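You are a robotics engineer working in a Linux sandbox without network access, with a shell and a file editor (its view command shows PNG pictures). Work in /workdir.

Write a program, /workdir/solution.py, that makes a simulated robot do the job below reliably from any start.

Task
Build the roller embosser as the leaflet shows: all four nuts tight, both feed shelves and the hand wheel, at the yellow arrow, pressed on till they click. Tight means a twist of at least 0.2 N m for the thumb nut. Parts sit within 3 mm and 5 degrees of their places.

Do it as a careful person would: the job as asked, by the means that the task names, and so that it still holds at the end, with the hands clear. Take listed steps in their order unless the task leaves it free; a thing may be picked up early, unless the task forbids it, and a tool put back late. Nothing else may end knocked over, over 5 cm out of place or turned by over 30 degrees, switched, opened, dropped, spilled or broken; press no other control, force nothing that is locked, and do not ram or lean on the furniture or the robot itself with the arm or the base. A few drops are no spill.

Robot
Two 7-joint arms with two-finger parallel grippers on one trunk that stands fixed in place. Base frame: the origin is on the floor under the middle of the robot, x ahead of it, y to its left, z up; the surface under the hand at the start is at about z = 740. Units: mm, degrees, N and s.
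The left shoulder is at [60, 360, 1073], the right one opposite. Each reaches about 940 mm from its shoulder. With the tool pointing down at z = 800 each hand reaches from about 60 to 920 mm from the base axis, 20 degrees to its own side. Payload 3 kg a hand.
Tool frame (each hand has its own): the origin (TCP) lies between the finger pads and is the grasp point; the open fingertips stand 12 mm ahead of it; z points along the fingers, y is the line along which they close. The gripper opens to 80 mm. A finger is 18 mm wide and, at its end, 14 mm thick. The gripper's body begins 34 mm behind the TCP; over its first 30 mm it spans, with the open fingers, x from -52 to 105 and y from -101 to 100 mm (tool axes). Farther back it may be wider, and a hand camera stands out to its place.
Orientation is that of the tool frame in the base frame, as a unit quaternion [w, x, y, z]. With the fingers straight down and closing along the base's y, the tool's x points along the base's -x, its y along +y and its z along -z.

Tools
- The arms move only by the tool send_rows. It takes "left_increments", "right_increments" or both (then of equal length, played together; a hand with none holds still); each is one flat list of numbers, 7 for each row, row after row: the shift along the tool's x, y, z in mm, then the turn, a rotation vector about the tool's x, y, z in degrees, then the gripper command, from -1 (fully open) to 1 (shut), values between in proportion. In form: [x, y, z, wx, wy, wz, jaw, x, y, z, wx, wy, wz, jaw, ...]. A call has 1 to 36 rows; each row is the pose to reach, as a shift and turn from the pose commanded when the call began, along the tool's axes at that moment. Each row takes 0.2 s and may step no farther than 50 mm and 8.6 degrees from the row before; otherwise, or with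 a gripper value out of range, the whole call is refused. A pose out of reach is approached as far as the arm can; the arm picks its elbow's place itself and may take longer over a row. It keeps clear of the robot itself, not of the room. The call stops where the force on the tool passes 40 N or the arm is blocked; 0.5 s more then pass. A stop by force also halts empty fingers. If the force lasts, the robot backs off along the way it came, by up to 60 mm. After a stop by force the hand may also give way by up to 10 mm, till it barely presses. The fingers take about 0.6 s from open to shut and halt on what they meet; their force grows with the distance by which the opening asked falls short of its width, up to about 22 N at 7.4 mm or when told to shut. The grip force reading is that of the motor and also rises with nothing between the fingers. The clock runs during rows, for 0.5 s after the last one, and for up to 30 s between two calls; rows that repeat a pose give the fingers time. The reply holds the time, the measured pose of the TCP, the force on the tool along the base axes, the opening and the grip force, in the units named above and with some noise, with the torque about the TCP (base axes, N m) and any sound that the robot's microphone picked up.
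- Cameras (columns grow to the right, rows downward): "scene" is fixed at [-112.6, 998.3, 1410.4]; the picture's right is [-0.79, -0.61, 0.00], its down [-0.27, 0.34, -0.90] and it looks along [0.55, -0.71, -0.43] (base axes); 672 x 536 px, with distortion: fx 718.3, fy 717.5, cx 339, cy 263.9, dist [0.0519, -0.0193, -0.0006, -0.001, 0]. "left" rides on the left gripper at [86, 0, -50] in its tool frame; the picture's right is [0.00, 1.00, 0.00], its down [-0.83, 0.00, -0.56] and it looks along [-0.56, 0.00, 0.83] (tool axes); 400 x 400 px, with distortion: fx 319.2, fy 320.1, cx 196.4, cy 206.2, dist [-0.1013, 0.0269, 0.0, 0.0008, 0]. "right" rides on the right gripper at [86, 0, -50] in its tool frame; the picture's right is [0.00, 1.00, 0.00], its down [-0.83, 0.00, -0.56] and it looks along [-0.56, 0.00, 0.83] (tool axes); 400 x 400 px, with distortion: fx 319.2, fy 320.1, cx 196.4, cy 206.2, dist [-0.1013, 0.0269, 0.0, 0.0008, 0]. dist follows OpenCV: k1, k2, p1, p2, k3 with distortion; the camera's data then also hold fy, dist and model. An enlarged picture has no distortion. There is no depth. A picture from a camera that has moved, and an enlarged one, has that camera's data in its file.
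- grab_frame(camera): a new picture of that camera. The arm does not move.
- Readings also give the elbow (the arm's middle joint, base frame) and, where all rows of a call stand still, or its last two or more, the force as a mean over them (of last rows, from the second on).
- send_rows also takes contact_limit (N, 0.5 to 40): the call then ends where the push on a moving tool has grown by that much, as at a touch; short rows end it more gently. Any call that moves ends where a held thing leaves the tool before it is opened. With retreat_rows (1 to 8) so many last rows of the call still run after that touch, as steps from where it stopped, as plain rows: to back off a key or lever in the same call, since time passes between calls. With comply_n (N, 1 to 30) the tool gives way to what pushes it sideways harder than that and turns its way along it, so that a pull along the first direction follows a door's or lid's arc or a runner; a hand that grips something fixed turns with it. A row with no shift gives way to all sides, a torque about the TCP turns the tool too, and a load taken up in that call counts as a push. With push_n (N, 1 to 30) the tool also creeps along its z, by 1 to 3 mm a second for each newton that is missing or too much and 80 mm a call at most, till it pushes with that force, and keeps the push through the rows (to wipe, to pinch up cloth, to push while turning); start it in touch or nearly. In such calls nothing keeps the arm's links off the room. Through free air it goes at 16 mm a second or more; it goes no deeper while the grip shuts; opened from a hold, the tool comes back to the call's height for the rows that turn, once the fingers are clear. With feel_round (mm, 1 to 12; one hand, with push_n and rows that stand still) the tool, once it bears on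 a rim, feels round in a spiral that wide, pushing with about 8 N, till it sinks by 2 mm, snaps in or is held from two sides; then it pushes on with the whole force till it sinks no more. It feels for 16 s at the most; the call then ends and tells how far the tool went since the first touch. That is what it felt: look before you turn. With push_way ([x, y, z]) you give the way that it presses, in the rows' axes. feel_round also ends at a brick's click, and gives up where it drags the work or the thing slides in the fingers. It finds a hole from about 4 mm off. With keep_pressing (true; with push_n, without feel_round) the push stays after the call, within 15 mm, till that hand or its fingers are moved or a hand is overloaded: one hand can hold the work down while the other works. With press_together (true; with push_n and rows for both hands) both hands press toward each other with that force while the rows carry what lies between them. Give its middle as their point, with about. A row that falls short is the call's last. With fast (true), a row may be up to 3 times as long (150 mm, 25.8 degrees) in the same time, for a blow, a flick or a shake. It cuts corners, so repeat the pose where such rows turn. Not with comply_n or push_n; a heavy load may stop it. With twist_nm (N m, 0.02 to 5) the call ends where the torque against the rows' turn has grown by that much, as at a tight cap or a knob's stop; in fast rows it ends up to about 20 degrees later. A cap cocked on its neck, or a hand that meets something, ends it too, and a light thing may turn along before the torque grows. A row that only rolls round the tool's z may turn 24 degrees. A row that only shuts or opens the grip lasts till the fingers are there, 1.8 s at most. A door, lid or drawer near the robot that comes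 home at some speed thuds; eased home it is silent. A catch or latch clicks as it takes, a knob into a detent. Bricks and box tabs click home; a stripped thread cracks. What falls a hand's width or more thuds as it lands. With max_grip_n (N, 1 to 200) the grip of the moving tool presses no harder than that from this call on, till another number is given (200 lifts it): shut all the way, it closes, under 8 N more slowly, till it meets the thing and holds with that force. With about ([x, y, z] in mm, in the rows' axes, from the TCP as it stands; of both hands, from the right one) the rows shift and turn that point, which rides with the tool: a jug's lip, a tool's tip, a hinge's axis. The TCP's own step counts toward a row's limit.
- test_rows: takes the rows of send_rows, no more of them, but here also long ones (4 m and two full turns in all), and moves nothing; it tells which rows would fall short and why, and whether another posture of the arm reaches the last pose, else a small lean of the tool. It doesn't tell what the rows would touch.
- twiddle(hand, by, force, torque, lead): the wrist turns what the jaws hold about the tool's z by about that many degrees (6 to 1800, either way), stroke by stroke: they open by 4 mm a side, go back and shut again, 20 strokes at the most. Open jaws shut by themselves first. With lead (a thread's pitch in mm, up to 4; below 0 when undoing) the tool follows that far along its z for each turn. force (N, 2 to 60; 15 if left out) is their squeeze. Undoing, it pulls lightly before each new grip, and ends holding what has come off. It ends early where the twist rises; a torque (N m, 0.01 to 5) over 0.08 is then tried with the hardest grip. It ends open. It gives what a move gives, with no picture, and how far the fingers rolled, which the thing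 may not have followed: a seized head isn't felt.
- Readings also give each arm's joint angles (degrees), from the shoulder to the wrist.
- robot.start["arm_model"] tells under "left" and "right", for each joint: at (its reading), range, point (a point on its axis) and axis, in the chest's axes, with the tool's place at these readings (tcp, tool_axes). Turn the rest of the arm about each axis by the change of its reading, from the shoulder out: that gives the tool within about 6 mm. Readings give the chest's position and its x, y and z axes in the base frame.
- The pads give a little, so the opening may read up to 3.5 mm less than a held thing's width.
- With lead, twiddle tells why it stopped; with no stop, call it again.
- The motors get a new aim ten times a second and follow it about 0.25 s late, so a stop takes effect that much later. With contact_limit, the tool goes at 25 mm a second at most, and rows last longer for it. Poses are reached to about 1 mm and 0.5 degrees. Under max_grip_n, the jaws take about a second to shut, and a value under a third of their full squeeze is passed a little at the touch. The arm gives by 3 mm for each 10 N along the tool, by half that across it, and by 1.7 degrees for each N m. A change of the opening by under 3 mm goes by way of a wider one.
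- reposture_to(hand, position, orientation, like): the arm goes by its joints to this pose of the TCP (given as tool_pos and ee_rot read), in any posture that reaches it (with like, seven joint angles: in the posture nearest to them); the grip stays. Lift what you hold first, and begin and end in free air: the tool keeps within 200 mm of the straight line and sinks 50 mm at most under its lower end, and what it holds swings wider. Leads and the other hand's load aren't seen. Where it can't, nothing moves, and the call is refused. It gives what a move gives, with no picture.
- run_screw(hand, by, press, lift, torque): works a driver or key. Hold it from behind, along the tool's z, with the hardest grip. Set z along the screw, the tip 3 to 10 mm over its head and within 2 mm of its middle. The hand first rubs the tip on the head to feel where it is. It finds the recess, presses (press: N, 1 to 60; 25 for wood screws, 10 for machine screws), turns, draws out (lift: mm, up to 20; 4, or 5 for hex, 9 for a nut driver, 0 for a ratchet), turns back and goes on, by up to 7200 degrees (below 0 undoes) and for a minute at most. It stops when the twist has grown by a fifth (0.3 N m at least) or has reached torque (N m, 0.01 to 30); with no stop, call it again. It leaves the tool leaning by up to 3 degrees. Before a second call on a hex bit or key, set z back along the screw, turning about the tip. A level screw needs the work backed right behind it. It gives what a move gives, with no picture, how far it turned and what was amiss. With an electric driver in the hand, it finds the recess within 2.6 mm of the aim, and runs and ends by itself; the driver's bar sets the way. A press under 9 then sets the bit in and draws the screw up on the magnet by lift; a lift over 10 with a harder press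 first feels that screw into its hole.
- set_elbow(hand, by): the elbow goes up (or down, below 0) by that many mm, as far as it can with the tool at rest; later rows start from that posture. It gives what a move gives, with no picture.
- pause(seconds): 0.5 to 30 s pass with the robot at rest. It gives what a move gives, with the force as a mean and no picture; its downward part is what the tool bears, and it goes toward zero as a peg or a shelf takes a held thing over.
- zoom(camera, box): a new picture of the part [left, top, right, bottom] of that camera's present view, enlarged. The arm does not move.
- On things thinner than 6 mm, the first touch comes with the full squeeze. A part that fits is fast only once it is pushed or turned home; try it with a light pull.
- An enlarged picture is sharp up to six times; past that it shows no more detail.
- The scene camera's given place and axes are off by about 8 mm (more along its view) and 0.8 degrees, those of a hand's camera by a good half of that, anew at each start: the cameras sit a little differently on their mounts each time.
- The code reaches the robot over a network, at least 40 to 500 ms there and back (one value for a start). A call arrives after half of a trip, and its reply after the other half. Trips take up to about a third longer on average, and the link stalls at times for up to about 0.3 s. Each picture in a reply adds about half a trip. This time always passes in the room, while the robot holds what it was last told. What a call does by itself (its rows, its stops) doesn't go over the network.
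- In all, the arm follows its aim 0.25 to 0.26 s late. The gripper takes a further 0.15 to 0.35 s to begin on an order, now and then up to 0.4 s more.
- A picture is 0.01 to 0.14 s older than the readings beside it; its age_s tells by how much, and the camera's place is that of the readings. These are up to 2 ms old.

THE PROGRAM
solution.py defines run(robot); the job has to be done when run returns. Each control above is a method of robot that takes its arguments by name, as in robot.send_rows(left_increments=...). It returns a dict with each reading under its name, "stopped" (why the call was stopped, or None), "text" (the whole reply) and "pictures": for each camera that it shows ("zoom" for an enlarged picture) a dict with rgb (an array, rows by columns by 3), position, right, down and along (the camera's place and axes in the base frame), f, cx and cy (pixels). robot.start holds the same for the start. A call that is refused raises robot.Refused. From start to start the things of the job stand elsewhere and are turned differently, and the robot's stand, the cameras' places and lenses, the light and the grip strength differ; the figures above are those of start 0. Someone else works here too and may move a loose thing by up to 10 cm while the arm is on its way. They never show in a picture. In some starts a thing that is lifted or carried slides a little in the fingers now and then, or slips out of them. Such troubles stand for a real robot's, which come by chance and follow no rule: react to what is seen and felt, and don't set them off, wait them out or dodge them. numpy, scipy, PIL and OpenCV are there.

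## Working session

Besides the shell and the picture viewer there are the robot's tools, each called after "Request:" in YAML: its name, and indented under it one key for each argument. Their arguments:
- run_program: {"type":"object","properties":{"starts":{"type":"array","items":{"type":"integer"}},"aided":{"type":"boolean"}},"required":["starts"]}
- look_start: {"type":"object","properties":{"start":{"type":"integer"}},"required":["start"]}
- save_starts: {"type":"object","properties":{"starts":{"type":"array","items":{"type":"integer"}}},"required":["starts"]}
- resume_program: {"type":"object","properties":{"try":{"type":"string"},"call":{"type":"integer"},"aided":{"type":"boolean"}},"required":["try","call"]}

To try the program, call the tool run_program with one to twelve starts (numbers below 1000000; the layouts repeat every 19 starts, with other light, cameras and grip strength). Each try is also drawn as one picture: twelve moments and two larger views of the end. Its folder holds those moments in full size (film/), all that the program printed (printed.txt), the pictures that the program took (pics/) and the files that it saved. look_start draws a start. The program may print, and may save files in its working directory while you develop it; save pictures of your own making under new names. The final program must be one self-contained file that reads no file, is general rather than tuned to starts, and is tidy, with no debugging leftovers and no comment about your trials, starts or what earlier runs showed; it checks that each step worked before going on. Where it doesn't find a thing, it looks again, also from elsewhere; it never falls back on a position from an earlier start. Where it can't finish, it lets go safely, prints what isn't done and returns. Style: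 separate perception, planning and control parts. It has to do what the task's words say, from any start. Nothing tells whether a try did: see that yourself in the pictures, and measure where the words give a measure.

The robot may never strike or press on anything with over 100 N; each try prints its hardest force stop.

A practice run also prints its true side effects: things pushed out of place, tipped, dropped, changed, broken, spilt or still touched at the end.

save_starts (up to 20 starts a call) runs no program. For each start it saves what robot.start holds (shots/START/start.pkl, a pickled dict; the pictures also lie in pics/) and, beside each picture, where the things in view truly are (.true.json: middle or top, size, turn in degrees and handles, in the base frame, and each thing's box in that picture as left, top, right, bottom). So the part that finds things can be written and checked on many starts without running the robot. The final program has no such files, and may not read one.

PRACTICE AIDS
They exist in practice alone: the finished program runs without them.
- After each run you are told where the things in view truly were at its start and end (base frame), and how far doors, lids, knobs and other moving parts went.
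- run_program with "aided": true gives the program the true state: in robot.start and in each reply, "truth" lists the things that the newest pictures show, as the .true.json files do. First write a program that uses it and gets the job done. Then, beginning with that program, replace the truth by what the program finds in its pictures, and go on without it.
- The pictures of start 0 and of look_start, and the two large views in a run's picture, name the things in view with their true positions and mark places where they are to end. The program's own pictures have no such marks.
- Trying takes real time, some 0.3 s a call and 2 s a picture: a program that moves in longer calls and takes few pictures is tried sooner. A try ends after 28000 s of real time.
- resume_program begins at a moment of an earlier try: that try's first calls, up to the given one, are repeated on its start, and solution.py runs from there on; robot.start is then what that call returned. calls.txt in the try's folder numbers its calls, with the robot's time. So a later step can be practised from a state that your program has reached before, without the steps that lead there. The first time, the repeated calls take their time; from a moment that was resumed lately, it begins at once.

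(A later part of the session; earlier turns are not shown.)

```bash
cd /workdir; cat src/c_vision.py
```

```text
from b_parts import *  # module

# ======================================================================
# Perception: pictures, fitting a part's edges, searching the table
# ======================================================================

# Ranges of warmth, greenness (log ratios, the table being zero) and
# log brightness against the picture's median.
ANY = (-9, 9)
COLOURS = {
    "base": ((-9, -0.16), (-0.02, 9), ANY),
    "black": ((-0.25, 0.5), (-0.16, 0.07), (-9, -0.45)),
    "white": ((-0.02, 0.3), (-0.08, 0.015), (-0.45, 9)),
    "red": ((0.55, 9), (-9, -0.2), ANY),
    "grey": ((-0.25, 0.22), (-0.1, 0.01), (-1.2, 0.15)),
    "pink": ((0.0, 0.7), (-9, -0.12), ANY),
    "shelf": ((0.12, 0.38), (-0.02, 0.07), (-0.45, 9)),
    "bridge": ((-0.15, 0.3), (-0.1, 0.01), ANY),
    "nut": ((0.62, 9), (0.08, 9), ANY),
    "wheel": ((-0.25, 0.5), (-0.16, 0.07), (-9, -0.4)),
    "board": ((0.32, 0.75), (-0.04, 0.09), (-0.8, 9)),
    "leaflet": ((0.05, 0.3), (-0.08, -0.005), (-0.3, 9)),
}
COLOUR_SLACK = (0.07, 0.035, 0.25)


def tones(rgb):
    log = np.log(cv2.GaussianBlur(rgb.astype(np.float32), (0, 0), 1.0) + 4)
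    r, g, b = cv2.split(log)
    return np.dstack([r - b, g - (r + b) / 2, (r + g + b) / 3])


def sample(image, pixels):
    pixels = pixels.astype(np.float32)
    return cv2.remap(image, pixels[..., 0], pixels[..., 1], cv2.INTER_LINEAR)


class Camera:
    """What is learnt about one camera: its error on the mount and its colour cast."""

    def __init__(self):
        self.error = np.eye(4)
        self.cast = np.zeros(2)

    def balance(self, pictures):
        t = np.vstack([tones(p.rgb)[::3, ::3].reshape(-1, 3) for p in pictures])
        t = t[(np.abs(t[:, 0]) < 0.22) & (np.abs(t[:, 1] - 0.02) < 0.06) & (t[:, 2] > 4.2)]
        if len(t) > 500:
            self.cast = np.array([np.percentile(t[:, 0], 40), np.median(t[:, 1])])


class Picture:
    def __init__(self, data, camera, opening):
        self.rgb, self.camera = data["rgb"], camera
        axes = np.column_stack([data["right"], data["down"], data["along"]])
        self.reported = pose(data["position"], Rotation.from_matrix(axes).as_matrix())
        tool = self.reported @ inverse(MOUNT)
        self.fingers = [s.moved(tool) for s in hand_shape(round(opening)).solids[:6]]
        self.focal = np.array([data["f"], data.get("fy", data["f"])])
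        self.centre = np.array([data["cx"], data["cy"]])
        self.dist = np.array(data.get("dist", np.zeros(5)), float)
        self.size = np.array(self.rgb.shape[1::-1])
        r, g, b = cv2.split(cv2.GaussianBlur(self.rgb.astype(np.float32), (0, 0), 0.8))
        light = (r + g + b) / 3
        self.features = np.dstack([light, 1.2 * (r - b), 2.0 * (g - (r + b) / 2)])
        scale = 8 * (cv2.GaussianBlur(light, (0, 0), 4)[..., None] + 20)
        self.gx = cv2.Sobel(self.features, -1, 1, 0) / scale
        self.gy = cv2.Sobel(self.features, -1, 0, 1) / scale
        self._likeness = {}

    @property
    def place(self):
        return self.reported @ self.camera.error

    def project(self, points):
        """Pixels and depths of points in the base frame."""
        place = self.place
        q = (points - place[:3, 3]) @ place[:3, :3]
        depth = np.maximum(q[..., 2], 1.0)
        x, y = np.clip(q[..., 0] / depth, -2, 2), np.clip(q[..., 1] / depth, -2, 2)
        if self.dist.any():
            k1, k2, p1, p2, k3 = self.dist
            r = x * x + y * y
            x, y = (x * k + 2 * p1 * x * y + p2 * (r + 2 * x * x),
                    y * k + p1 * (r + 2 * y * y) + 2 * p2 * x * y)
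        return np.stack([x, y], -1) * self.focal + self.centre, depth

    def on_level(self, pixels, z):
        """Where the rays through pixels meet the level plane at height z."""
        matrix = np.array([[self.focal[0], 0, self.centre[0]], [0, self.focal[1], self.centre[1]], [0, 0, 1]])
        flat = cv2.undistortPoints(np.asarray(pixels, float).reshape(-1, 1, 2), matrix, self.dist)[:, 0]
        rays = np.column_stack([flat, np.ones(len(flat))]) @ self.place[:3, :3].T
        eye = self.place[:3, 3]
        return eye + rays * ((z - eye[2]) / np.minimum(rays[:, 2:], -0.05))

    def holds(self, pixels, margin=3):
        return ((pixels > margin) & (pixels < self.size - 1 - margin)).all(-1)

    def shows(self, points, blinds=()):
        seen = self.holds(self.project(points)[0])
        eye = self.place[:3, 3]
        for solid in self.fingers + list(blinds):
            if seen.any():
                seen[seen] = ~solid.hides(eye, points[seen], skin=-0.5)
        return seen

    def likeness(self, colour):
        """For each pixel, from 0 to 1, how well it has the named colour."""
        if colour not in self._likeness:
            t = tones(self.rgb)
            t -= np.r_[self.camera.cast, np.percentile(t[..., 2], 60)].astype(np.float32)
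            like = np.ones(t.shape[:2], np.float32)
            for i, (low, high) in enumerate(COLOURS[colour]):
                inside = np.minimum(t[..., i] - low, high - t[..., i])
                like *= np.clip(0.7 + inside / COLOUR_SLACK[i], 0, 1)
            self._likeness[colour] = like
        return self._likeness[colour]

    def open_view(self):
        """1 where the fingers leave the view free."""
        free = np.ones(self.rgb.shape[:2], np.float32)
        for solid in self.fingers:
            corners = self.project(solid.corners)[0].astype(np.int32)
            cv2.fillConvexPoly(free, cv2.convexHull(corners), 0)
        return cv2.erode(free, np.ones((13, 13)), borderValue=0)

    def find_edges(self, pixels, normals, reach):
        """Offset along each normal to the likeliest edge, and that edge's strength from 0 to 1."""
        steps = np.linspace(-1, 1, 2 * int(np.clip(3 * reach, 5, 24)) + 1) * max(2 * reach, 2.5)
        track = pixels[:, None] + steps[None, :, None] * normals[:, None]
        gx, gy = sample(self.gx, track), sample(self.gy, track)
        nx, ny = normals.astype(np.float32).T[:, :, None, None]
        across = np.sqrt(((gx * nx + gy * ny) ** 2).sum(2))
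        along = np.sqrt(((gy * nx - gx * ny) ** 2).sum(2))
        peak = across > 2 * along
        peak[:, 1:-1] &= (across[:, 1:-1] >= across[:, :-2]) & (across[:, 1:-1] > across[:, 2:])
        peak[:, [0, -1]] = False
        merit = peak * across / (across + 0.06) * np.exp(-0.5 * (steps / reach) ** 2)
        i, k = np.arange(len(pixels)), merit.argmax(1).clip(1, len(steps) - 2)
        a, b, c = across[i, k - 1], across[i, k], across[i, k + 1]
        shift = ((a - c) / np.minimum(2 * (a + c - 2 * b), -1e-9)).clip(-1, 1)
        return steps[k] + shift * (steps[1] - steps[0]), peak[i, k] * b * b / (b * b + 0.03 ** 2)


class Match:
    """A shape's visible edge points, each paired with an edge in one picture."""

    def __init__(self, picture, shape, place, reach, blinds=()):
        self.picture = picture
        local, tangents = shape.visible_edges(apply(inverse(place), picture.place[:3, 3]))
        points = apply(place, local)
        pixels, depth = picture.project(points)
        run = picture.project(points + 0.1 * tangents @ place[:3, :3].T)[0] - pixels
        share = np.linalg.norm(run, axis=1) * 10 * depth / picture.focal[0]
        seen = picture.shows(points, blinds) & (share > 0.3)
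        self.local, self.count = local[seen], int(seen.sum())
        self.share = self.count / max(1, np.count_nonzero(share > 0.3))
        if self.count:
            self.pixel_mm = depth[seen].mean() / picture.focal[0]
            self.normals = unit(run[seen])[:, ::-1] * (-1, 1)
            self.reach = max(reach / self.pixel_mm, 1.3)
            self.miss, self.strength = picture.find_edges(pixels[seen], self.normals, self.reach)
            self.pixels = pixels[seen]
            self.found = self.pixels + self.miss[:, None] * self.normals
            self.spacing = np.maximum(shape.pitch * share[seen] / self.pixel_mm, 2)

    def length(self):
        """The mm of edge that each point stands for; edges that coincide in the picture count once."""
        apart = self.pixels[:, None] - self.pixels
        across = (apart * self.normals[:, None]).sum(2) ** 2
        lengthwise = ((apart ** 2).sum(2) - across) / self.spacing[:, None] ** 2
        return self.spacing * self.pixel_mm / np.exp(-across / 4 - np.pi * lengthwise).sum(1)

    def equations(self, place):
        """Points, the way each should move, by how many mm, and the weight of that."""
        points = apply(place, self.local)
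        pixels, depth = self.picture.project(points)
        miss = ((self.found - pixels) * self.normals).sum(1)
        flat = (pixels - self.picture.centre) / self.picture.focal
        ways = np.column_stack([self.normals, -(self.normals * flat).sum(1)]) @ self.picture.place[:3, :3].T
        weight = self.strength / (1 + (2 * self.miss / self.reach) ** 2)
        weight *= min(1, 40 / self.count) / (0.3 ** 2 + (0.5 * self.pixel_mm) ** 2)
        return points, ways, miss * depth / self.picture.focal[0], weight

    def agreement(self):
        """How well each point lies on an edge, from 0 to 1."""
        return self.strength * np.exp(-0.5 * (self.miss / max(1.0, 0.45 / self.pixel_mm)) ** 2)


def stiffness(shift, degrees, axes=np.eye(3)):
    """The weight of a prior with these spreads along and about the given axes."""
    spread = np.r_[np.ones(3) * shift, np.radians(np.ones(3) * degrees)]
    frame = np.kron(np.eye(2), axes)
    return frame @ np.diag(spread ** -2.0) @ frame.T


LOOSE = stiffness(8, 12)
FLAT = stiffness((30, 30, 0.3), (0.05, 0.05, 20))


def fit(shape, start, pictures, prior=LOOSE, reaches=(4, 3, 2, 1.2, 0.8, 0.5), blinds=()):
    """Moves a shape till its edges lie on those of the pictures. Gives the pose and its quality."""
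    place = start
    for reach in reaches:
        lhs, rhs = prior.copy(), prior @ offset(place, start)
        for match in (Match(p, shape, place, reach, blinds) for p in pictures):
            if match.count:
                points, ways, miss, weight = match.equations(place)
                rows = np.hstack([ways, np.cross(points - place[:3, 3], ways)])
                lhs += rows.T @ (rows * weight[:, None])
                rhs += rows.T @ (weight * miss)
        place = nudged(place, np.linalg.solve(lhs, rhs))
    return place, quality(shape, place, pictures, blinds)


def support(shape, place, pictures, blinds=()):
    """The share of a shape's visible edges that the pictures bear out, and their length in mm."""
    matches = [m for m in (Match(p, shape, place, 0.6, blinds) for p in pictures) if m.count > 8]
    if not matches:
        return 0.0, 0.0
    shares = [m.share for m in matches]
    return (float(np.average([np.average(m.agreement(), weights=m.length) for m in matches], weights=shares)),
            float(np.average([m.length.sum() for m in matches], weights=shares)))


def quality(shape, place, pictures, blinds=()):
    return support(shape, place, pictures, blinds)[0]


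def calibrate(sightings, base):
    """Finds the hand cameras' errors on their mounts, and the base's pose, from the base as
    seen in several pictures. Each sighting is a picture and the pose fitted in it alone."""
    shape, start = SHAPES["base"], base
    cameras = list(dict.fromkeys(p.camera for p, _ in sightings))
    prior = block_diag(stiffness((50, 50, 0.5), (0.05, 0.05, 20)), *[stiffness(6, 0.7)] * len(cameras))
    matches = [Match(p, shape, alone, 1.0) for p, alone in sightings]
    for reach in (None, None, 2.0, 1.2, 0.8, 0.6, 0.6):
        if reach:
            matches = [Match(p, shape, base, reach) for p, _ in sightings]
        lhs = prior.copy()
        rhs = prior @ np.concatenate([offset(base, start), *(offset(c.error, np.eye(4)) for c in cameras)])
        for match in (m for m in matches if m.count):
            points, ways, miss, weight = match.equations(base)
            axes, eye = match.picture.reported[:3, :3], match.picture.place[:3, 3]
            rows = np.zeros((match.count, len(cameras) + 1, 6))
            rows[:, 0] = np.hstack([ways, np.cross(points - base[:3, 3], ways)])
            rows[:, 1 + cameras.index(match.picture.camera)] = -np.hstack([ways @ axes, np.cross(points - eye, ways) @ axes])
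            rows = rows.reshape(match.count, -1)
            lhs += rows.T @ (rows * weight[:, None])
            rhs += rows.T @ (weight * miss)
        steps = np.linalg.solve(lhs, rhs).reshape(-1, 6)
        base = nudged(base, steps[0])
        for camera, step in zip(cameras, steps[1:]):
            camera.error = nudged(camera.error, step)
    return base, quality(shape, base, [p for p, _ in sightings])


class Stencil:
    """What a shape, lying one way up, shows from above: level edges and points of its top."""

    def __init__(self, shape, R, highest=105):
        corners = np.vstack([s.corners for s in shape.solids]) @ R.T
        self.R, self.rise = R, -corners[:, 2].min()
        points, tangents = shape.edges(R.T @ EZ * 1000)
        keep = (np.abs(tangents @ R[2]) < 0.5) & (points @ R[2] + self.rise < highest)
        for lean in (EX, -EX, EY, -EY):
            for solid in shape.solids:
                keep &= ~solid.hides(R.T @ (EZ + 0.12 * lean) * 1000, points, skin=0.4)
        chosen = np.flatnonzero(keep)
        chosen = chosen[np.linspace(0, len(chosen) - 1, min(len(chosen), 64)).astype(int)]
        self.points, self.tangents = points[chosen] @ R.T, tangents[chosen] @ R.T
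        tops = surface(shape, R.T @ EZ * 1000) @ R.T
        tops = tops[tops[:, 2] + self.rise < highest]
        self.tops = tops[np.linspace(0, len(tops) - 1, min(len(tops), 14)).astype(int)]


def surface(shape, eye):
    """Points spread over the part of a shape's surface that faces the eye."""
    spots = []
    for solid in shape.solids:
        low, high = solid.corners.min(0), solid.corners.max(0)
        count = int(np.clip(np.prod(np.sort(high - low)[1:]) / 40, 2, 60))
        spread = (np.arange(1, count + 1)[:, None] * (0.8192, 0.6710, 0.5497)) % 1
        inner = low + (high - low) * (0.12 + 0.76 * spread)
        inner = inner[solid.distance(inner) < 0]
        slope = unit(eye - inner) @ solid.normals.T
        room = solid.limits - inner @ solid.normals.T
        spots.append(inner + unit(eye - inner) * np.where(slope > 1e-6, room / np.maximum(slope, 1e-6), 1e9).min(1)[:, None])
    spots = np.vstack(spots)
    for solid in shape.solids:
        spots = spots[~solid.hides(eye, spots)]
    return spots


def colour_share(shape, place, pictures, colour, blinds=()):
    """The share of a shape's visible surface that has the named colour."""
    values = []
    for p in pictures:
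        spots = apply(place, surface(shape, apply(inverse(place), p.place[:3, 3])))
        spots = spots[p.shows(spots, blinds)]
        if len(spots):
            values.append(sample(p.likeness(colour), p.project(spots)[0][None])[0])
    return float(np.concatenate(values).mean()) if values else 0.0


class Sweep:
    """Level edges and colours that the pictures agree on, layer by layer above the table."""

    CELL, LAYER, WAYS, BORDER = 2.5, 4.0, 8, 88

    def __init__(self, pictures, low, high):
        self.corner = np.asarray(low, float)[:2] - self.BORDER * self.CELL
        self.inner = np.ceil((np.asarray(high, float)[:2] - np.asarray(low, float)[:2]) / self.CELL).astype(int)
        self.cells = self.inner + 2 * self.BORDER
        self.views = []
        for p in pictures:
            power = (p.gx ** 2 + p.gy ** 2).sum(2)
            self.views.append((p, p.open_view(), power / (power + 0.04 ** 2)))
        self._maps, self._edges, self._colours = {}, {}, {}

    def _rectified(self, layer):
        """For each picture: its window of cells, its pixel for each cell, and its weight there."""
        if layer not in self._maps:
            z, found = layer * self.LAYER, []
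            for p, free, strength in self.views:
                rim = p.on_level(list(itertools.product(*np.linspace(0, p.size, 3).T)), z)[:, :2]
                a, b = (np.clip((e - self.corner) / self.CELL, 0, self.cells).astype(int)
                        for e in (rim.min(0), rim.max(0)))
                if (b - a).min() < 4:
                    continue
                xy = (np.mgrid[a[0]:b[0], a[1]:b[1]].transpose(1, 2, 0)) * self.CELL + self.corner
                pixels, depth = p.project(np.dstack([xy, np.full(xy.shape[:2], z)]))
                steep = (p.place[2, 3] - z) / np.hypot(np.linalg.norm(xy - p.place[:2, 3], axis=2), p.place[2, 3] - z)
                weight = sample(free, pixels) * np.minimum(p.focal[0] / depth, 1.5) ** 2 * steep ** 3
                window = np.s_[a[0]:b[0], a[1]:b[1]]
                found.append((p, strength, window, pixels.astype(np.float32), weight.astype(np.float32)))
            total = np.full(self.cells, 0.02, np.float32)
            for _, _, window, _, weight in found:
                total[window] += weight
            self._maps[layer] = [(*v[:4], v[4] / total[v[2]]) for v in found]
        return self._maps[layer]

    def edges(self, layer):
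        if layer not in self._edges:
            layers = np.zeros((self.WAYS, *self.cells), np.float32)
            for p, strength, window, pixels, weight in self._rectified(layer):
                fine = cv2.resize(pixels, None, fx=2, fy=2)
                flat = cv2.GaussianBlur(sample(p.features, fine), (0, 0), 0.7)
                gx, gy = cv2.Sobel(flat, -1, 0, 1), cv2.Sobel(flat, -1, 1, 0)
                ones = np.ones((1, 3))
                c, s = cv2.transform(gy * gy - gx * gx, ones), cv2.transform(-2 * gx * gy, ones)
                gain = sample(strength, fine) / (c * c + s * s + 1e-6)
                for k in range(self.WAYS):
                    a = 2 * np.pi * k / self.WAYS
                    along = np.maximum(cv2.addWeighted(c, np.cos(a), s, np.sin(a), 0), 0)
                    wide = cv2.dilate(along * along * gain, np.ones((3, 3)))
                    layers[k][window] += weight * cv2.resize(wide, weight.shape[::-1], interpolation=cv2.INTER_AREA)
            self._edges[layer] = [(255 * (e - 0.6 * cv2.blur(e, (7, 7))).clip(0, 1)).astype(np.uint8) for e in layers]
        return self._edges[layer]

    def colour(self, layer, name):
        if (layer, name) not in self._colours:
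            total = np.zeros(self.cells, np.float32)
            for p, _, window, pixels, weight in self._rectified(layer):
                total[window] += weight * sample(p.likeness(name), pixels)
            self._colours[layer, name] = (255 * total).astype(np.uint8)
        return self._colours[layer, name]

    def _gather(self, planes, points):
        total = np.zeros(self.inner, np.uint16)
        steps = np.rint(points[:, :2] / self.CELL).astype(int).clip(-self.BORDER, self.BORDER) + self.BORDER
        for plane, (i, j) in zip(planes, steps):
            total += plane[i:i + self.inner[0], j:j + self.inner[1]]
        return total.astype(np.float32) / (255 * len(planes))

    def search(self, stencil, colour, yaws, heights, count):
        """The best places for a stencil whose origin is at one of the heights, as (score, pose).
        The colour is one name, or one for each point of the stencil's top."""
        colours = [colour] * len(stencil.tops) if isinstance(colour, str) else colour
        best, which = np.zeros(self.inner, np.float32), np.zeros(self.inner, int)
        trials = list(itertools.product(yaws, heights))
        for n, (yaw, z) in enumerate(trials):
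            R = turn(EZ, yaw)
            points, tangents, tops = stencil.points @ R.T, stencil.tangents @ R.T, stencil.tops @ R.T
            ways = np.rint(np.arctan2(tangents[:, 1], tangents[:, 0]) / np.pi * self.WAYS).astype(int) % self.WAYS
            layers = np.rint((points[:, 2] + z) / self.LAYER).astype(int)
            score = self._gather([self.edges(a)[k] for a, k in zip(layers, ways)], points)
            layers = 2 * np.rint((tops[:, 2] + z) / self.LAYER / 2).astype(int)
            score *= self._gather([self.colour(a, c) for a, c in zip(layers, colours)], tops)
            which[score > best] = n
            np.maximum(best, score, out=best)
        found = []
        while len(found) < count and best.max() > 0.03:
            i, j = np.unravel_index(best.argmax(), best.shape)
            yaw, z = trials[which[i, j]]
            xy = self.corner + (np.array([i, j]) + self.BORDER) * self.CELL
            found.append((float(best[i, j]), pose((*xy, z), turn(EZ, yaw) @ stencil.R)))
            best[max(0, i - 7):i + 8, max(0, j - 7):j + 8] = 0
        return found
```

```bash
cd /workdir; cat src/d_finding.py
```

```text
from c_vision import *  # module

# Scores from which a fit is worth a closer look, and from which it is believed.
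PLAUSIBLE, CONVINCING = 0.3, 0.42
FINE = (2.5, 1.8, 1.2, 0.8, 0.5, 0.4)
END_FOR_END = pose(R=turn(EZ, 180))


class Thing:
    """Something on the table, with its pose and how well the pictures bear it out."""

    def __init__(self, kind, place, score=1.0, evidence=0.0, troubles=0):
        self.kind, self.place, self.score, self.evidence = kind, place, score, evidence
        self.troubles = troubles
        self.shape = SHAPES[kind]
        self.solids = [s.moved(place) for s in self.shape.solids]
        self.middle = place[:3, 3]

    def overlaps(self, other, depth=4.0):
        for a, b in ((self, other), (other, self)):
            points = np.vstack([apply(a.place, a.shape.points), [s.middle for s in a.solids]])
            if any((s.distance(points) < -depth).any() for s in b.solids):
                return True
        return np.linalg.norm(self.middle - other.middle) < 12

    def bottom(self):
        return min(s.corners[:, 2].min() for s in self.solids)

    def top(self):
        return max(s.corners[:, 2].max() for s in self.solids)


def solids_of(things):
    return [s for thing in things for s in thing.solids]


def squared_up(kind, place):
    """The same pose of a round or reversible part, with its own z as near upward as can be."""
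    R = place[:3, :3]
    if kind in ("grey", "pink", "wheel") and abs(R[2, 0]) < 0.9:
        y = unit(np.cross(EZ, R[:, 0]))
        R = np.column_stack([R[:, 0], y, np.cross(R[:, 0], y)])
    elif kind == "nut" and abs(R[2, 2]) < 0.9:
        y = unit(np.cross(R[:, 2], EZ))
        R = np.column_stack([np.cross(y, R[:, 2]), y, R[:, 2]])
    elif kind == "red" and R[2, 2] < 0:
        R = R @ turn(EY, 180)
    return pose(place[:3, 3], R)


STENCILS = {kind: [Stencil(SHAPES[kind], swing(up, EZ)) for up, _ in ways] for kind, ways in RESTS.items()}


def best_views(pictures, point, count=4):
    """The pictures that show a point from nearest."""
    showing = [p for p in pictures if p.shows(point[None])[0]]
    return sorted(showing, key=lambda p: np.linalg.norm(p.place[:3, 3] - point) / p.focal[0])[:count]


def yellowness(points, facing, pictures, blinds=()):
    """How far the pictures show a patch as yellow: from -1 (not at all) to 1, and 0 if unseen."""
    votes = []
    for p in pictures:
        slant = unit(p.place[:3, 3] - points[0]) @ facing
        seen = points[p.shows(points, blinds)]
        if slant > 0.1 and len(seen):
            votes.append(slant * (2 * sample(p.likeness("nut"), p.project(seen)[0][None]).mean() - 1))
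    return sum(votes) / max(1.0, np.abs(votes).sum())


def arrow_seen(base, picture):
    return yellowness(apply(base, (ARROW + 2 * ARROW.mean(0)) / 3), EZ, [picture])


def cap_seen(wheel, pictures, blinds):
    return yellowness(apply(wheel, ring(9.2 * EX, EX, 9.5, 8)), wheel[:3, 0], pictures, blinds)


def rated(kind, place, pictures, blinds):
    share, length = support(SHAPES[kind], place, pictures, blinds)
    trust = colour_share(SHAPES[kind], place, pictures, kind, blinds) ** 0.5
    trust *= (1 if len(pictures) > 1 else 0.85) * (1 if place[2, 2] > 0.9 else 0.9)
    return Thing(kind, place, share * trust, (share - 0.25) * length * trust)


def examine(kind, guess, pictures, others, askew=True):
    """Fits a thing near a guess of its pose; a loose part may lie a little askew."""
    shape = SHAPES[kind]
    if kind not in KIT:
        place = fit(shape, guess, pictures, FLAT, (10, 8, 5, 3, 2, 1))[0]
        if kind == "leaflet":
            place = max((place @ pose((0, y, 0)) for y in range(-60, 61, 6)),
                        key=lambda T: fit(LEAFLET_ENDS, T, pictures, FLAT, (3, 1.5))[1])
        return rated(kind, place, pictures, ())
    pictures = best_views(pictures, guess[:3, 3])
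    blinds = [s for s in solids_of(others) if s.distance(guess[:3, 3]) < 120]
    place, score = fit(shape, guess, pictures, blinds=blinds)
    if askew and 0.33 < score < 0.6:
        for axis in (EX, EY, -EX, -EY):
            other = fit(shape, nudged(guess, np.r_[ORIGIN, 0.2 * axis]), pictures, blinds=blinds)
            if other[1] > score + 0.02:
                place, score = other
    place = squared_up(kind, place)
    if kind == "wheel":
        place = max((place, place @ END_FOR_END), key=lambda T: cap_seen(T, pictures, blinds))
    return rated(kind, place, pictures, blinds)


def candidates(kind, sweep, pictures, others, count, highest):
    """Fitted poses for things of a kind, from the best places of a sweep."""
    guesses = []
    for stencil, (_, period) in zip(STENCILS[kind], RESTS[kind]):
        size = np.linalg.norm(stencil.points[:, :2], axis=1).max()
        yaws = np.linspace(0, period, int(np.ceil(period / min(15, 250 / size))), endpoint=False)
        if kind == "leaflet":
            yaws = yaws[np.cos(np.radians(yaws)) > 0.8]
        floors = np.arange(0, highest + 5 * (kind in ("grey", "pink")) + 1, 4) if kind in KIT else np.zeros(1)
        guesses += sweep.search(stencil, kind, yaws, TABLE_Z + stencil.rise + floors, count)
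    filled = [s for s in solids_of(others) if s.radius > 20]
    guesses = [(score, g) for score, g in guesses if all(s.distance(g[:3, 3]) > -2 for s in filled)]
    guesses.sort(key=lambda g: -g[0])
    found = [examine(kind, guess, pictures, others) for _, guess in guesses[:3 * count]]
    return [t for t in found if t.score > PLAUSIBLE and t.bottom() > TABLE_Z - 7]


def find(wanted, pictures, low, high, others, highest=BOARD_THICKNESS, mistakes=()):
    """Up to the wanted number of each kind within a rectangle of the table. Where
    two readings claim the same room, the one that explains more edges wins."""
    sweep = Sweep(pictures, low, high)
    pool = [t for kind, n in wanted.items()
            for t in candidates(kind, sweep, pictures, others, n + 2 if kind in KIT else 4 * n, highest)]
    pool = [t for t in pool if t.score > CONVINCING + 0.1
            or all(m.kind != t.kind or np.linalg.norm(m.middle - t.middle) > 12 for m in mistakes)]
    found = []
    for thing in sorted(pool, key=lambda t: -t.evidence):
        room = wanted[thing.kind] > sum(t.kind == thing.kind for t in found)
        rivals = found + [t for t in others if t.kind != "board"]
        if thing.kind == "board":
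            room &= all(t.kind != "board" or np.linalg.norm(t.middle - thing.middle) > 240 for t in found)
        elif any(t.kind != "board" and thing.overlaps(t) for t in rivals):
            continue
        if room:
            found.append(thing)
    return found


def find_again(thing, pictures, others):
    """A thing as new pictures show it near its last known pose, or None."""
    kind = thing.kind
    if not best_views(pictures, thing.middle):
        return None
    found = [examine(kind, thing.place, pictures, others)]
    if found[0].score < 0.6:
        floor = max(BOARD_THICKNESS, thing.bottom() - TABLE_Z + 4)
        found += find({kind: 1}, pictures, thing.middle - 40, thing.middle + 40, others, floor)
    best = max(found, key=lambda t: t.score)
    if kind == "nut" and (best.score < 0.7 or best.place[2, 2] < 0.95):
        for tilt, yaw in [(0, 0), (180, 0), *itertools.product((25, 52, 90, 128), range(0, 360, 30))]:
            found.append(examine(kind, pose(best.middle, turn(EZ, yaw) @ turn(EY, tilt)), pictures, others, False))
    return max(found, key=lambda t: t.score * (t.bottom() > TABLE_Z - 4))


def confirmed(thing, pictures, latest, others):
    """A thing's pose with one more picture to go by, or None if that no longer shows it there."""
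    blinds = [s for s in solids_of(others) if s.distance(thing.middle) < 120]
    place = fit(thing.shape, thing.place, [latest], stiffness(2, 3), FINE, blinds)[0]
    if rated(thing.kind, place, [latest], blinds).score < PLAUSIBLE or gap(place, thing.place)[0] > 5:
        return None
    return fit(thing.shape, thing.place, [*pictures, latest, latest], stiffness(2, 3), FINE, blinds)[0]


def sight_base(pictures, low, high):
    """Pairs of a picture and the base's pose as that picture alone shows it, within a rectangle
    of the table. The cameras need not be calibrated. The clearest sighting comes first."""
    prior, seen = stiffness(8, (0.5, 0.5, 5)), []
    for picture in pictures:
        sweep = Sweep([picture], low, high)
        guesses = [guess for z in TABLE_Z + np.array([-12, 0, 12])
                   for _, guess in sweep.search(STENCILS["base"][0], "base", np.arange(0, 180, 3), [z], 1)]
        fits = [fit(SHAPES["base"], guess, [picture], prior, (7, 5, 4, 3, 2, 1.2, 0.8, 0.5)) for guess in guesses]
        place, score = max(fits, key=lambda f: f[1], default=(None, 0))
        if score > 0.5:
            seen.append((rated("base", place, [picture], ()).evidence, picture, place))
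    seen = [(picture, place) for _, picture, place in sorted(seen, key=lambda s: -s[0])]
    seen = [(p, T if T[:3, 0] @ seen[0][1][:3, 0] > 0 else T @ END_FOR_END) for p, T in seen]
    votes = sum(arrow_seen(T, p) - arrow_seen(T @ END_FOR_END, p) for p, T in seen)
    return seen if votes > 0 else [(p, T @ END_FOR_END) for p, T in seen]


def levelled(place):
    return pose((*place[:2, 3], TABLE_Z), turn(EZ, heading(place[:3, 0])))


class Scene:
    """What is known of the table: the base with its fitted parts, and the things around it."""

    def __init__(self):
        self.base = None
        self.fitted = []
        self.furniture = []
        self.loose = []
        self.cradles = []

    def machine(self):
        if self.base is None:
            return []
        return [Thing("base", self.base)] + [Thing(kind, self.base @ seat) for kind, seat in self.fitted]

    def things(self, without=None):
        return self.machine() + self.furniture + [t for t in self.loose if t is not without]

    def free_seats(self, kind):
        taken = [seat[:3, 3] for k, seat in self.fitted if k == kind]
        return [pose(p) for p in SEATS[kind] if all(np.linalg.norm(p - q) > 15 for q in taken)]

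    def wanted(self):
        return {kind: len(self.free_seats(kind)) for kind in KIT if self.free_seats(kind)}

    def lies_on_machine(self, thing):
        x, y, z = np.abs(apply(inverse(self.base), thing.middle))
        return y < 75 and (x < 100 or (x < 135 and z > 60))

    def neighbours(self, thing, radius):
        """The loose things near one, the nearest first."""
        near = [(t.shape.distance(apply(inverse(t.place), thing.middle[None])), t) for t in self.loose if t is not thing]
        return [t for distance, t in sorted(near, key=lambda n: n[0]) if distance < radius]

    def refresh(self, pictures, centre):
        """Refits the loose things round one as far as the pictures show them."""
        for old in self.neighbours(centre, 120):
            if old.kind != "nut" and len(best_views(pictures, old.middle)) > 1:
                new = examine(old.kind, old.place, pictures, self.things(without=old))
                if new.score > max(CONVINCING, old.score - 0.1):
                    new.troubles = old.troubles
                    self.loose[self.loose.index(old)] = new

    def track_base(self, pictures, held=()):
        """Refits the base in new pictures. Gives False if they show that it isn't where it was."""
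        blinds = solids_of(self.machine()[1:] + list(held) + self.loose)
        if support(SHAPES["base"], self.base, pictures, blinds)[1] < 60:
            return True
        prior = stiffness((1.5, 1.5, 0.2), (0.02, 0.02, 0.5))
        place, score = fit(SHAPES["base"], self.base, pictures, prior, (3, 2, 1.2, 0.8, 0.5), blinds)
        if score > 0.45:
            self.base = place
        return score > 0.45

    def locate_base(self, pictures):
        """Searches for the base near where it stood. Tells whether it was found."""
        whole, middle = Shape(3.0), self.base[:3, 3]
        parts = [Thing(kind, seat) for kind, seat in [("base", np.eye(4)), *self.fitted]]
        for part in parts:
            whole.include(part.shape, part.place)
        stencil = Stencil(whole, np.eye(3))
        colours = [min(parts, key=lambda t: min(s.distance(p) for s in t.solids)).kind for p in stencil.tops]
        yaws = heading(self.base[:3, 0]) + np.arange(-45, 46, 3)
        guesses = Sweep(pictures, middle - 130, middle + 130).search(stencil, colours, yaws, [TABLE_Z], 4)
        fits = [fit(whole, guess, pictures, FLAT, (6, 4, 3, 2, 1.2, 0.8)) for _, guess in guesses]
        place, score = max(fits, key=lambda f: f[1], default=(None, 0))
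        if score > CONVINCING:
            self.base = place
        return score > CONVINCING and self.track_base(pictures)


def held_pose(kind, expected, tool, picture):
    """Fits a part that is in the fingers; it can only have slid or swung in the plane of the pads."""
    prior = stiffness((3, 0.8, 3), (0.7, 4, 0.7), tool[:3, :3])
    place, score = fit(SHAPES[kind], expected, [picture], prior, FINE)
    if score < 0.55:
        for x, z, swung in itertools.product((-6, 0, 6), (0, 6), (-10, 0, 10)):
            guess = tool @ pose((x, 0, z), turn(EY, swung)) @ inverse(tool) @ expected
            other = fit(SHAPES[kind], guess, [picture], prior, FINE)
            if other[1] > score + 0.07:
                place, score = other
    return place, score


def part_at_seat(scene, kind, seat, pictures):
    """The best reading of a part that is on its seat, or has stopped short of it."""
    way, length = (EX, 20) if kind == "wheel" else (EZ, POST_TOP + 22 - seat[2, 3])
    prior = stiffness(1.2 + 4 * way, 4 - 2.5 * way, scene.base[:3, :3])
    blinds, best = solids_of(scene.things()), None
    for short in np.arange(0, length, 5):
        place = fit(SHAPES[kind], scene.base @ shifted(seat, short * way), pictures, prior, FINE, blinds)[0]
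        part = rated(kind, place, pictures, blinds)
        if best is None or part.score > best.score + 0.06:
            best = part
    return best


def is_seated(part, place, slack=0.0):
    x, y, z = apply(inverse(place), part.middle)
    return np.hypot(x, y) < 3.2 + slack and -4 - slack < z < 2.3 + slack and gap(part.place, place)[1] < 4.5 + slack
```

```bash
cd /workdir; cat src/e_planning.py
```

```text
from d_finding import *  # module

# ======================================================================
# Planning: reach, clearance, viewpoints, grasps and places to set down
# ======================================================================

DOWN = np.diag([-1.0, 1.0, -1.0])
SKYLINE = TABLE_Z + 125
STANDOFF = 45.0
POKE_GAP = 8.0
NUT_GRIP = 7.0


def facing(yaw, tilt=0.0):
    """The tool pointing down, turned by yaw, its camera lowered by tilt."""
    return turn(EZ, yaw) @ turn(EY, tilt) @ DOWN


def raised(T, rise):
    return shifted(T, rise * EZ)


def backed(tool, distance):
    return shifted(tool, -distance * tool[:3, 2])


class Reach:
    """The measures of one arm, for judging tool poses and for the ways between them."""

    UPPER_ARM, FOREARM, WRIST_OFFSET, WRIST_TO_TCP = 326.6, 392.8, 88.0, 207.0

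    def __init__(self, sign):
        self.sign, self.shoulder = sign, np.array([60.0, 360.0 * sign, 1073.0])

    def posture(self, tools):
        """With the elbow up: shoulder-to-wrist distance, and the wrist's twist, bend and roll."""
        x, z = tools[..., :3, 0], tools[..., :3, 2]
        flange = tools[..., :3, 3] - self.WRIST_TO_TCP * z - self.shoulder
        radial = unit(flange * (1, 1, 0))
        out = unit(radial - z * dot(radial, z)[..., None])
        for _ in range(3):
            wrist = flange - self.WRIST_OFFSET * out
            span = np.linalg.norm(wrist, axis=-1)
            spread = (self.FOREARM ** 2 + span ** 2 - self.UPPER_ARM ** 2) / (2 * self.FOREARM * span)
            slope = (np.arcsin(wrist[..., 2] / span) - np.arccos(spread.clip(-1, 1)) - 0.21)[..., None]
            forearm = unit(wrist * (1, 1, 0)) * np.cos(slope) + EZ * np.sin(slope)
            out = unit(forearm - z * dot(forearm, z)[..., None])
            out = out * np.where(dot(out, radial) < 0, -1, 1)[..., None]
        twist = angle(np.cross(out, z), np.cross(EZ, radial))
        bend = np.degrees(np.arctan2(dot(forearm, out), dot(forearm, z)))
        roll = self.sign * np.degrees(np.arctan2(dot(np.cross(out, x), z), -dot(out, x)))
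        return span, twist, bend, (roll + 225) % 360 - 225

    def strain(self, tools):
        """How awkward tool poses are for the arm; infinite where it can't take them."""
        span, twist, bend, roll = self.posture(tools)
        cost = (np.maximum(span - 640, 0) / 35) ** 2 + (np.maximum(320 - span, 0) / 45) ** 2
        cost = cost + (twist / 60) ** 2 + (np.maximum(25 - bend, 0) / 25) ** 2
        cost = cost + (np.abs(roll + 45) / 130) ** 4 + (np.maximum(np.abs(roll + 45) - 135, 0) / 12) ** 2
        possible = (span < 712) & (span > 170) & (bend > -22) & (np.abs(roll + 45) < 157)
        return np.where(possible & (self.sign * tools[..., 1, 3] > -380), cost, np.inf)

    def chart(self, tool):
        """Position, lean and yaw of a pose; the yaw is counted the way the wrist can turn."""
        lean = swing(-EZ, tool[:3, 2])
        yaw = heading(-lean.T @ tool[:3, 0])
        near = heading(tool[:3, 3] - self.shoulder) + self.sign * self.posture(tool)[3]
        return np.r_[tool[:3, 3], rotvec(lean), near + (yaw - near + 180) % 360 - 180]

    def steps(self, poses, stride, degrees=8.2):
        """The way through a list of poses, from the first one on, in steps of limited size."""
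        way = []
        for a, b in itertools.pairwise(map(self.chart, poses)):
            d = b - a
            n = int(np.ceil(max(np.linalg.norm(d[:3]) / stride, (np.linalg.norm(d[3:6]) + abs(d[6])) / degrees, 1e-3)))
            for v in a + np.outer(np.arange(1, n + 1) / n, d):
                way.append(pose(v[:3], Rotation.from_rotvec(v[3:6], degrees=True).as_matrix() @ facing(v[6])))
        return way


def clearance(shape, place, things, card_margin=14.0):
    """Room to spare between a shape and the table and things; below zero it comes too near."""
    points = apply(place, shape.cloud)
    room = points[:, 2].min() - TABLE_Z - 1.2
    low, high = points.min(0) - 25, points.max(0) + 25
    for thing in things:
        theirs = apply(thing.place, thing.shape.cloud)
        if (theirs.min(0) < high).all() and (theirs.max(0) > low).all():
            near = min(thing.shape.distance(apply(inverse(thing.place), points)),
                       shape.distance(apply(inverse(place), theirs)))
            room = min(room, near - {"leaflet": card_margin, "board": 1.2}.get(thing.kind, 2.0))
    return room


def hand_clear(tools, opening, things):
    return all(clearance(hand_shape(round(opening)), tool, things) > 0 for tool in tools)


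def lowest(shape, places):
    """The height of a shape's lowest corner, for one pose or many."""
    corners = np.vstack([s.corners for s in shape.solids])
    return (places[..., 2, :3] @ corners.T).min(-1) + places[..., 2, 3]


def aloft(tool, load=None):
    """The pose lifted, if need be, till the hand and its load pass over the machine."""
    bottom = lowest(hand_shape(80), tool)
    if load is not None:
        bottom = min(bottom, lowest(SHAPES[load[0]], tool @ load[1]))
    return raised(tool, max(0.0, SKYLINE + 14 - bottom))


def route(reach, start, goal, things, load=None):
    """Poses that lead up from the start and across to above the goal, or None.
    A load is the kind of a held part and its pose in the tool frame."""
    a, b = aloft(start, load), aloft(goal, load)
    middle = reach.steps([a, b], 20)
    middle = middle[len(middle) // 2]
    tall = [t for t in things if t.top() > SKYLINE + 4]
    for detour in (None, (0, 0, 50), (-90, 0, 30), (90, 0, 30), (-180, 0, 60), (170, 0, 60)):
        way = [a, b] if detour is None else [a, aloft(shifted(middle, detour), load), b]
        samples = reach.steps(way, 30, 15)[:-1]
        bodies = [(hand_shape(80), T) for T in samples] + [(SHAPES[load[0]], T @ load[1]) for T in samples if load]
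        if all(lowest(s, T) > SKYLINE + 4 and clearance(s, T, tall, card_margin=8) > 0 for s, T in bodies):
            if all(160 < reach.posture(T)[0] < 716 for T in samples):
                return way
    return None


def viewpoint(target, distance, yaw, tilt):
    R = facing(yaw, tilt)
    return pose(target - R @ (MOUNT[:3, 3] + distance * MOUNT[:3, 2]), R)


def viewpoints(reach, target, distance, tilt, yaw, things):
    """Tool poses from which the camera sees a target freely, as (cost, pose), the best first."""
    if yaw is None:
        yaw = heading(target - reach.shoulder) - 20 * reach.sign
    options = []
    for more, turned, lean in itertools.product((0, 40, 90), range(-180, 180, 20), (0, -15, 12, -30)):
        tool = viewpoint(target, distance + more, yaw + turned, tilt + lean)
        options.append((float(reach.strain(tool)) + more / 40 + abs(turned) / 50 + abs(lean) / 12, tool))
    blinds = [s for s in solids_of(t for t in things if np.linalg.norm(t.middle - target) > 15)
              if s.distance(target) > 5 and s.radius > 20]
    for cost, tool in sorted((o for o in options if o[0] < np.inf), key=lambda o: o[0]):
        eye = (tool @ MOUNT)[:3, 3]
        if lowest(hand_shape(80), tool) > SKYLINE + 8 and hand_clear([tool], 80, things):
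            if not any(s.hides(eye, target[None], skin=-4)[0] for s in blinds):
                yield cost, tool


def spread_views(reach, target, distance, tilt, yaw, things):
    """Viewpoints of a target whose lines of sight differ well from each other."""
    lines = []
    for _, tool in viewpoints(reach, target, distance, tilt, yaw, things):
        line = (tool @ MOUNT)[:3, 2]
        if all(angle(line, other) > 32 for other in lines):
            lines.append(line)
            yield tool


# Ways to grip: the part's axis that the fingers close along, the width there, the points
# gripped, and how far short of them the TCP stays. Parts are fitted with the first grip.
def along(axis, places, centre=ORIGIN):
    return [centre + np.asarray(axis) * p for p in places]


GRIPS = {
    "black": [(EX, 20, along(EY, (0, 14, -14), 6 * EZ), (4,)), (EY, 74, [ORIGIN], (5, 9, 13)),
              (EZ, 36, along(EY, (15, -15)), (5,))],
    "white": [(EX, 20, along(EY, (0, 14, -14), 3 * EZ), (4,)), (EY, 74, [ORIGIN], (5, 9, 13)),
              (EZ, 30, along(EY, (15, -15)), (5,))],
    "red": [(EX, 20, along(EY, (0, 14, -14)), (8.3, 10.5)), (EY, 74, [ORIGIN], (8.3, 10.5, 13)),
            (EZ, 12, [ORIGIN], (5, 9))],
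    "grey": [(EY, 30, along(EX, (0, 15, -15, 40, -40)), (1, 5))],
    "pink": [(EY, 30, along(EX, (0, 15, -15, 40, -40)), (1, 5))],
    "shelf": [(EX, 6, along(EY, (15, -15, 0), np.array((46, 0, 27))), (8,)),
              (EX, 6, [(46, 8, 0), (46, -8, 0), (46, 0, -20), (46, 8, -20), (46, -8, -20)], (0, 5)),
              (EZ, 3, along(EY, (12, -12), 19.4 * EZ), (0,)), (EY, 50, along(EX, (0, 30), 19.4 * EZ), (5,))],
    "bridge": [(EY, 14, along(EX, (0, 18, -18), 14 * EZ), (6,)), (EZ, 8, along(EY, (22, -22)), (0,)),
               (EY, 74, [ORIGIN], (7,))],
    "nut": [(EY, 25.5, [2 * EZ], (5, 8, 12)), (EZ, 16, [ORIGIN], (4, 11)),
            *((turn(EX, askew) @ EY, 29, [ORIGIN], (6, 12)) for askew in (22, -22, 55, -55))],
    "wheel": [(EY, 54, [ORIGIN], (0, 6, 9)), (EX, 18, [ORIGIN], (8,))],
}
# How far the tool may lean from the vertical when a part is fitted, and how far it had best.
FITTING_LEANS = {"black": (21, 0), "white": (21, 0), "red": (21, 0), "grey": (26, 0), "pink": (26, 0),
                 "shelf": (11, 0), "bridge": (16, 0), "nut": (26, 0), "wheel": (46, 25)}
# How high over its seat a part is lined up, and from how high it may slide home by itself.
HOVER = {"black": 111, "white": 75, "red": 45, "grey": 36, "pink": 36, "shelf": 42, "bridge": 33, "nut": 24}
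SLIDE = {"black": 84, "white": 48, "red": 18, "bridge": 6}


class Grasps:
    """All the ways to hold one kind of part, as tool poses in the part's frame."""

    def __init__(self, kind):
        self.kind = kind
        rows = []
        for n, (axis, width, points, shorts) in enumerate(GRIPS[kind]):
            for (i, point), (j, short) in itertools.product(enumerate(points), enumerate(shorts)):
                for z, y in itertools.product(ring(ORIGIN, axis, 1, 72), (axis, -axis)):
                    tool = pose(point - short * z, np.column_stack([np.cross(y, z), y, z]))
                    end_in_view = kind not in ("grey", "pink") or point @ tool[:3, 0] > -1
                    cost = 0.8 * n + 0.4 * min(i, 3) + 0.6 * j + (width > 70)
                    rows.append((tool, width, n == 0 and end_in_view, cost))
        self.tools, self.widths, self.usual, self.costs = map(np.array, zip(*rows))
        axis = EX if kind == "wheel" else EZ
        turns = {"pink": [0], "nut": range(0, 360, 15), "wheel": range(0, 360, 15)}.get(kind, [0, 180])
        self.symmetries = np.array([pose(R=turn(axis, a)) for a in turns])

    @functools.cache
    def possible(self, n):
        """Whether the fingers, just short of shut, and the hand keep off the rest of the part."""
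        hand, part = hand_shape(round(self.widths[n] + 4)), SHAPES[self.kind]
        return min(hand.distance(apply(inverse(self.tools[n]), part.cloud)),
                   part.distance(apply(self.tools[n], hand.cloud))) > 0.4


GRASPS = {kind: Grasps(kind) for kind in KIT}


class Transfer:
    """One arm takes a thing, whose pose counts as start, and brings it to the pose end."""

    def __init__(self, reach, thing, start, end, grasp, width, opening):
        self.reach, self.thing, self.start, self.end = reach, thing, start, end
        self.grasp, self.width, self.opening = grasp, width, opening
        self.load = (thing.kind, inverse(grasp))

    def way(self, tool, things):
        """All the poses that the tool passes from its present one on, or None."""
        take, leave = self.start @ self.grasp, self.end @ self.grasp
        before = backed(take, STANDOFF)
        there = route(self.reach, tool, before, things)
        onward = route(self.reach, take, leave, [t for t in things if t is not self.thing], self.load)
        return there and onward and [*there, before, take, *onward, leave]

    def holds(self, width):
        """Whether shut fingers that are this far apart have the thing between them."""
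        least = 12 if self.thing.kind == "nut" and self.width > 26 else self.width - 4.5
        return max(least, 0.8) < width < self.width + 2.5


def lean_of(tools):
    return angle(tools[..., :3, 2], -EZ)


def opening_for(take, width, things, thing):
    """The widest opening with which the hand gets to a grasp and up again, or None."""
    way = [backed(take, d) for d in (0, 15, 30, STANDOFF)]
    way += [raised(T, rise) for T in (take, way[-1]) for rise in (20, 50, 90)]
    for opening in dict.fromkeys(min(80, width + more) for more in (18, 12, 8)):
        if hand_clear(way, opening, things) and clearance(hand_shape(round(opening)), take, [thing]) > -1.5:
            return opening
    return None


def transfers(thing, ends, end_costs, reaches, things, fitting):
    """Ways to bring a thing to one of the poses in ends, the easiest first."""
    kind, grasps = thing.kind, GRASPS[thing.kind]
    starts = thing.place @ grasps.symmetries
    takes, leaves = starts[:, None] @ grasps.tools, ends[:, None] @ grasps.tools
    most, best = FITTING_LEANS[kind] if fitting else (56, 0)
    take_costs = np.where(lean_of(takes) < 56, grasps.costs + (lean_of(takes) / 22) ** 2, np.inf)
    leave_costs = np.where((lean_of(leaves) < most) & (grasps.usual | (not fitting)),
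                           end_costs[:, None] + (np.abs(lean_of(leaves) - best) / (8 if fitting else 22)) ** 2, np.inf)
    usable = np.isfinite(take_costs).any(0) & np.isfinite(leave_costs).any(0)
    options = []
    for reach in reaches:
        sides = []
        for tools, costs in ((takes, take_costs), (leaves, leave_costs)):
            costs = np.where(usable, costs, np.inf)
            live = np.isfinite(costs)
            low, high = tools[live], tools[live]
            high[:, 2, 3] = np.maximum(high[:, 2, 3], SKYLINE + 45)
            costs[live] += np.maximum(reach.strain(low), reach.strain(high))
            costs[live] += np.where(lowest(hand_shape(40), low) > TABLE_Z + 1.2, 0, np.inf)
            sides.append(costs)
        for n in np.flatnonzero(usable):
            firsts, lasts = (np.argsort(c[:, n])[:min(12, np.isfinite(c[:, n]).sum())] for c in sides)
            options += [(sides[0][i, n] + sides[1][j, n], reach, n, i, j) for i in firsts for j in lasts]

    @functools.cache
    def opening(n, i):
        return opening_for(takes[i, n], grasps.widths[n], things, Thing(kind, starts[i])) if grasps.possible(n) else None

    @functools.cache
    def can_leave(n, j):
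        tool = raised(leaves[j, n], SLIDE.get(kind, 0) * fitting)
        way = [raised(tool, rise) for rise in (0, 15, 40, 80)]
        way += [backed(tool, d) for d in (15, STANDOFF)] if kind != "wheel" or not fitting else []
        return hand_clear(way, min(80, grasps.widths[n] + 9), things)

    for cost, reach, n, i, j in sorted(options, key=lambda o: o[0])[:20000]:
        if opening(n, i) and can_leave(n, j):
            yield Transfer(reach, thing, starts[i], ends[j], grasps.tools[n], grasps.widths[n], opening(n, i))


def fittings(scene, thing, reaches):
    """Ways to bring a thing straight to one of its free seats."""
    yaws = range(0, 360, 30) if thing.kind == "nut" else [0]
    ends = np.array([scene.base @ seat @ pose(R=turn(EZ, a)) for seat in scene.free_seats(thing.kind) for a in yaws])
    return transfers(thing, ends, np.zeros(len(ends)), reaches, scene.things(without=thing), fitting=True)


def free_spots(scene, thing, radius):
    """Level places on the table or a board with room around them, as (cost, point)."""
    others = scene.things(without=thing)
    outline = ConvexHull(np.vstack([s.corners[:, :2] for s in solids_of(scene.things())])).equations
    grid = np.mgrid[300:800:15, -450:480:15, TABLE_Z + 4:TABLE_Z + 5].reshape(3, -1).T.astype(float)
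    grid = grid[(grid[:, :2] @ outline[:, :2].T + outline[:, 2]).max(1) < -radius - 15]
    room = np.full(len(grid), 130.0)
    for other in others + scene.cradles:
        local = np.abs(apply(inverse(other.place), grid))
        if other.kind == "board":
            outside = (local[:, :2] - (155, 125)).max(1)
            room[np.abs(outside) < radius + 8] = 0
            grid[outside < 0, 2] = TABLE_Z + BOARD_THICKNESS + 4
        else:
            cloud = apply(other.place, other.shape.cloud)
            apart = np.linalg.norm(grid[:, None, :2] - cloud[::4, :2], axis=2).min(1)
            apart[other.shape.solids[0].distance(apply(inverse(other.place), grid)) < 0] = 0
            room = np.minimum(room, apart - radius - 0.4 * min(cloud[:, 2].max() - TABLE_Z, 100))
    spots = []
    while len(spots) < 8 and room.max() > 8:
        i = room.argmax()
        spots.append((40 / (room[i] + 10), grid[i] - 4 * EZ))
        room[np.linalg.norm(grid - grid[i], axis=1) < 70] = 0
    return spots


def resting_poses(scene, thing, up):
    """Poses, and their costs, in which a thing can be set down with one axis of its own upward."""
    shape, level = thing.shape, swing(up, EZ)
    radius = np.linalg.norm((shape.cloud @ level.T)[:, :2], axis=1).max()
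    ends, costs = [], []
    for (cost, spot), yaw in itertools.product(free_spots(scene, thing, radius), range(0, 360, 30)):
        for axis, askew in [(EX, 0)] + list(itertools.product((EX, EY), (7, -7, 14, -14))):
            end = pose(spot, turn(EZ, yaw) @ turn(axis, askew) @ level)
            ends.append(raised(end, spot[2] - lowest(shape, end)))
            costs.append(cost + abs(askew) / 4)
    return np.array(ends).reshape(-1, 4, 4), np.array(costs)


def stagings(scene, thing, reaches, righting=True):
    """Ways to set a thing down elsewhere: the usual way up if that can be done, else
    a quarter turn nearer to that, else as it lies but with more room around it."""
    usual = RESTS[thing.kind][0][0]
    steady = [up for up, _ in RESTS[thing.kind] if np.abs(up).max() == 1]
    steady += [-up for up in steady if abs(up[2]) == 0 and thing.kind not in ("nut", "wheel")]
    present = min(steady, key=lambda up: angle(up, thing.place[2, :3]))
    ups = [present]
    if righting:
        nearer = [up for up in steady if 1 < angle(up, usual) < angle(thing.place[2, :3], usual) - 45]
        ups = [usual] + nearer[:2] + ([present] if angle(present, usual) > 1 else [])
    for up in ups:
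        ends, costs = resting_poses(scene, thing, up)
        if len(ends):
            costs += np.linalg.norm(ends[:, :2, 3] - scene.base[:2, 3], axis=1) / 400
            yield from itertools.islice(transfers(thing, ends, costs, reaches, scene.things(without=thing), False), 12)


def blockers(scene, thing, reaches):
    """The neighbours whose removal may let the fingers get at a thing, the surest first."""
    def helps(gone):
        rest = copy.copy(scene)
        rest.loose = [t for t in scene.loose if t not in gone]
        return next(itertools.chain(fittings(rest, thing, reaches), stagings(rest, thing, reaches)), None) is not None

    near = scene.neighbours(thing, 140)
    if helps(near):
        yield from (other for other in near if helps([other]))
        yield from near


def release_height(kind, seated, opening, things):
    """How far above its seated pose the tool has to let go of a part, lest the hand meet the machine."""
    most = SLIDE.get(kind, 0)
    return next((rise for rise in range(0, most, 2) if hand_clear([raised(seated, rise - 3)], opening, things)), most)


def easiest(reaches, tools, usable):
    """Pairs of an arm and one of the tool poses that it can take, the easiest first."""
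    options = [(float(max(reach.strain(T), reach.strain(aloft(T)))) + n / 200, reach, T)
               for reach in reaches for n, T in enumerate(tools)]
    for cost, reach, tool in sorted(options, key=lambda o: o[0]):
        if cost < np.inf and usable(tool):
            yield reach, tool


def nut_grips(reaches, place, things):
    tools = [pose(place[:3, 3] + NUT_GRIP * EZ, facing(yaw)) for yaw in range(0, 360, 20)]
    return easiest(reaches, tools, lambda tool: hand_clear([tool], 40, things))


def pokes(reaches, point, way, things):
    """Tool poses in which the shut fingertips stand just short of a point, to press it along a direction."""
    tip = box((-9.5, 9.5), (-14, 14), (11, 12)).corners
    tools = []
    for lean, yaw in [(0, a) for a in range(0, 360, 10)] if way[2] < -0.5 else itertools.product((25, 35), (0, 180)):
        R = turn(np.cross(way, EZ), lean) @ facing(heading(way) + yaw) if lean else facing(yaw)
        depth = tip @ R.T @ way
        tools.append(pose(point - POKE_GAP * way - R @ tip[depth > depth.max() - 0.3].mean(0), R))

    def usable(tool):
        ahead = POKE_GAP + 2 if way[2] < -0.5 else 3
        return hand_clear([tool, shifted(tool, ahead * way), raised(tool, 25), raised(tool, 50)], 0, things)

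    return easiest(reaches, tools, usable)
```

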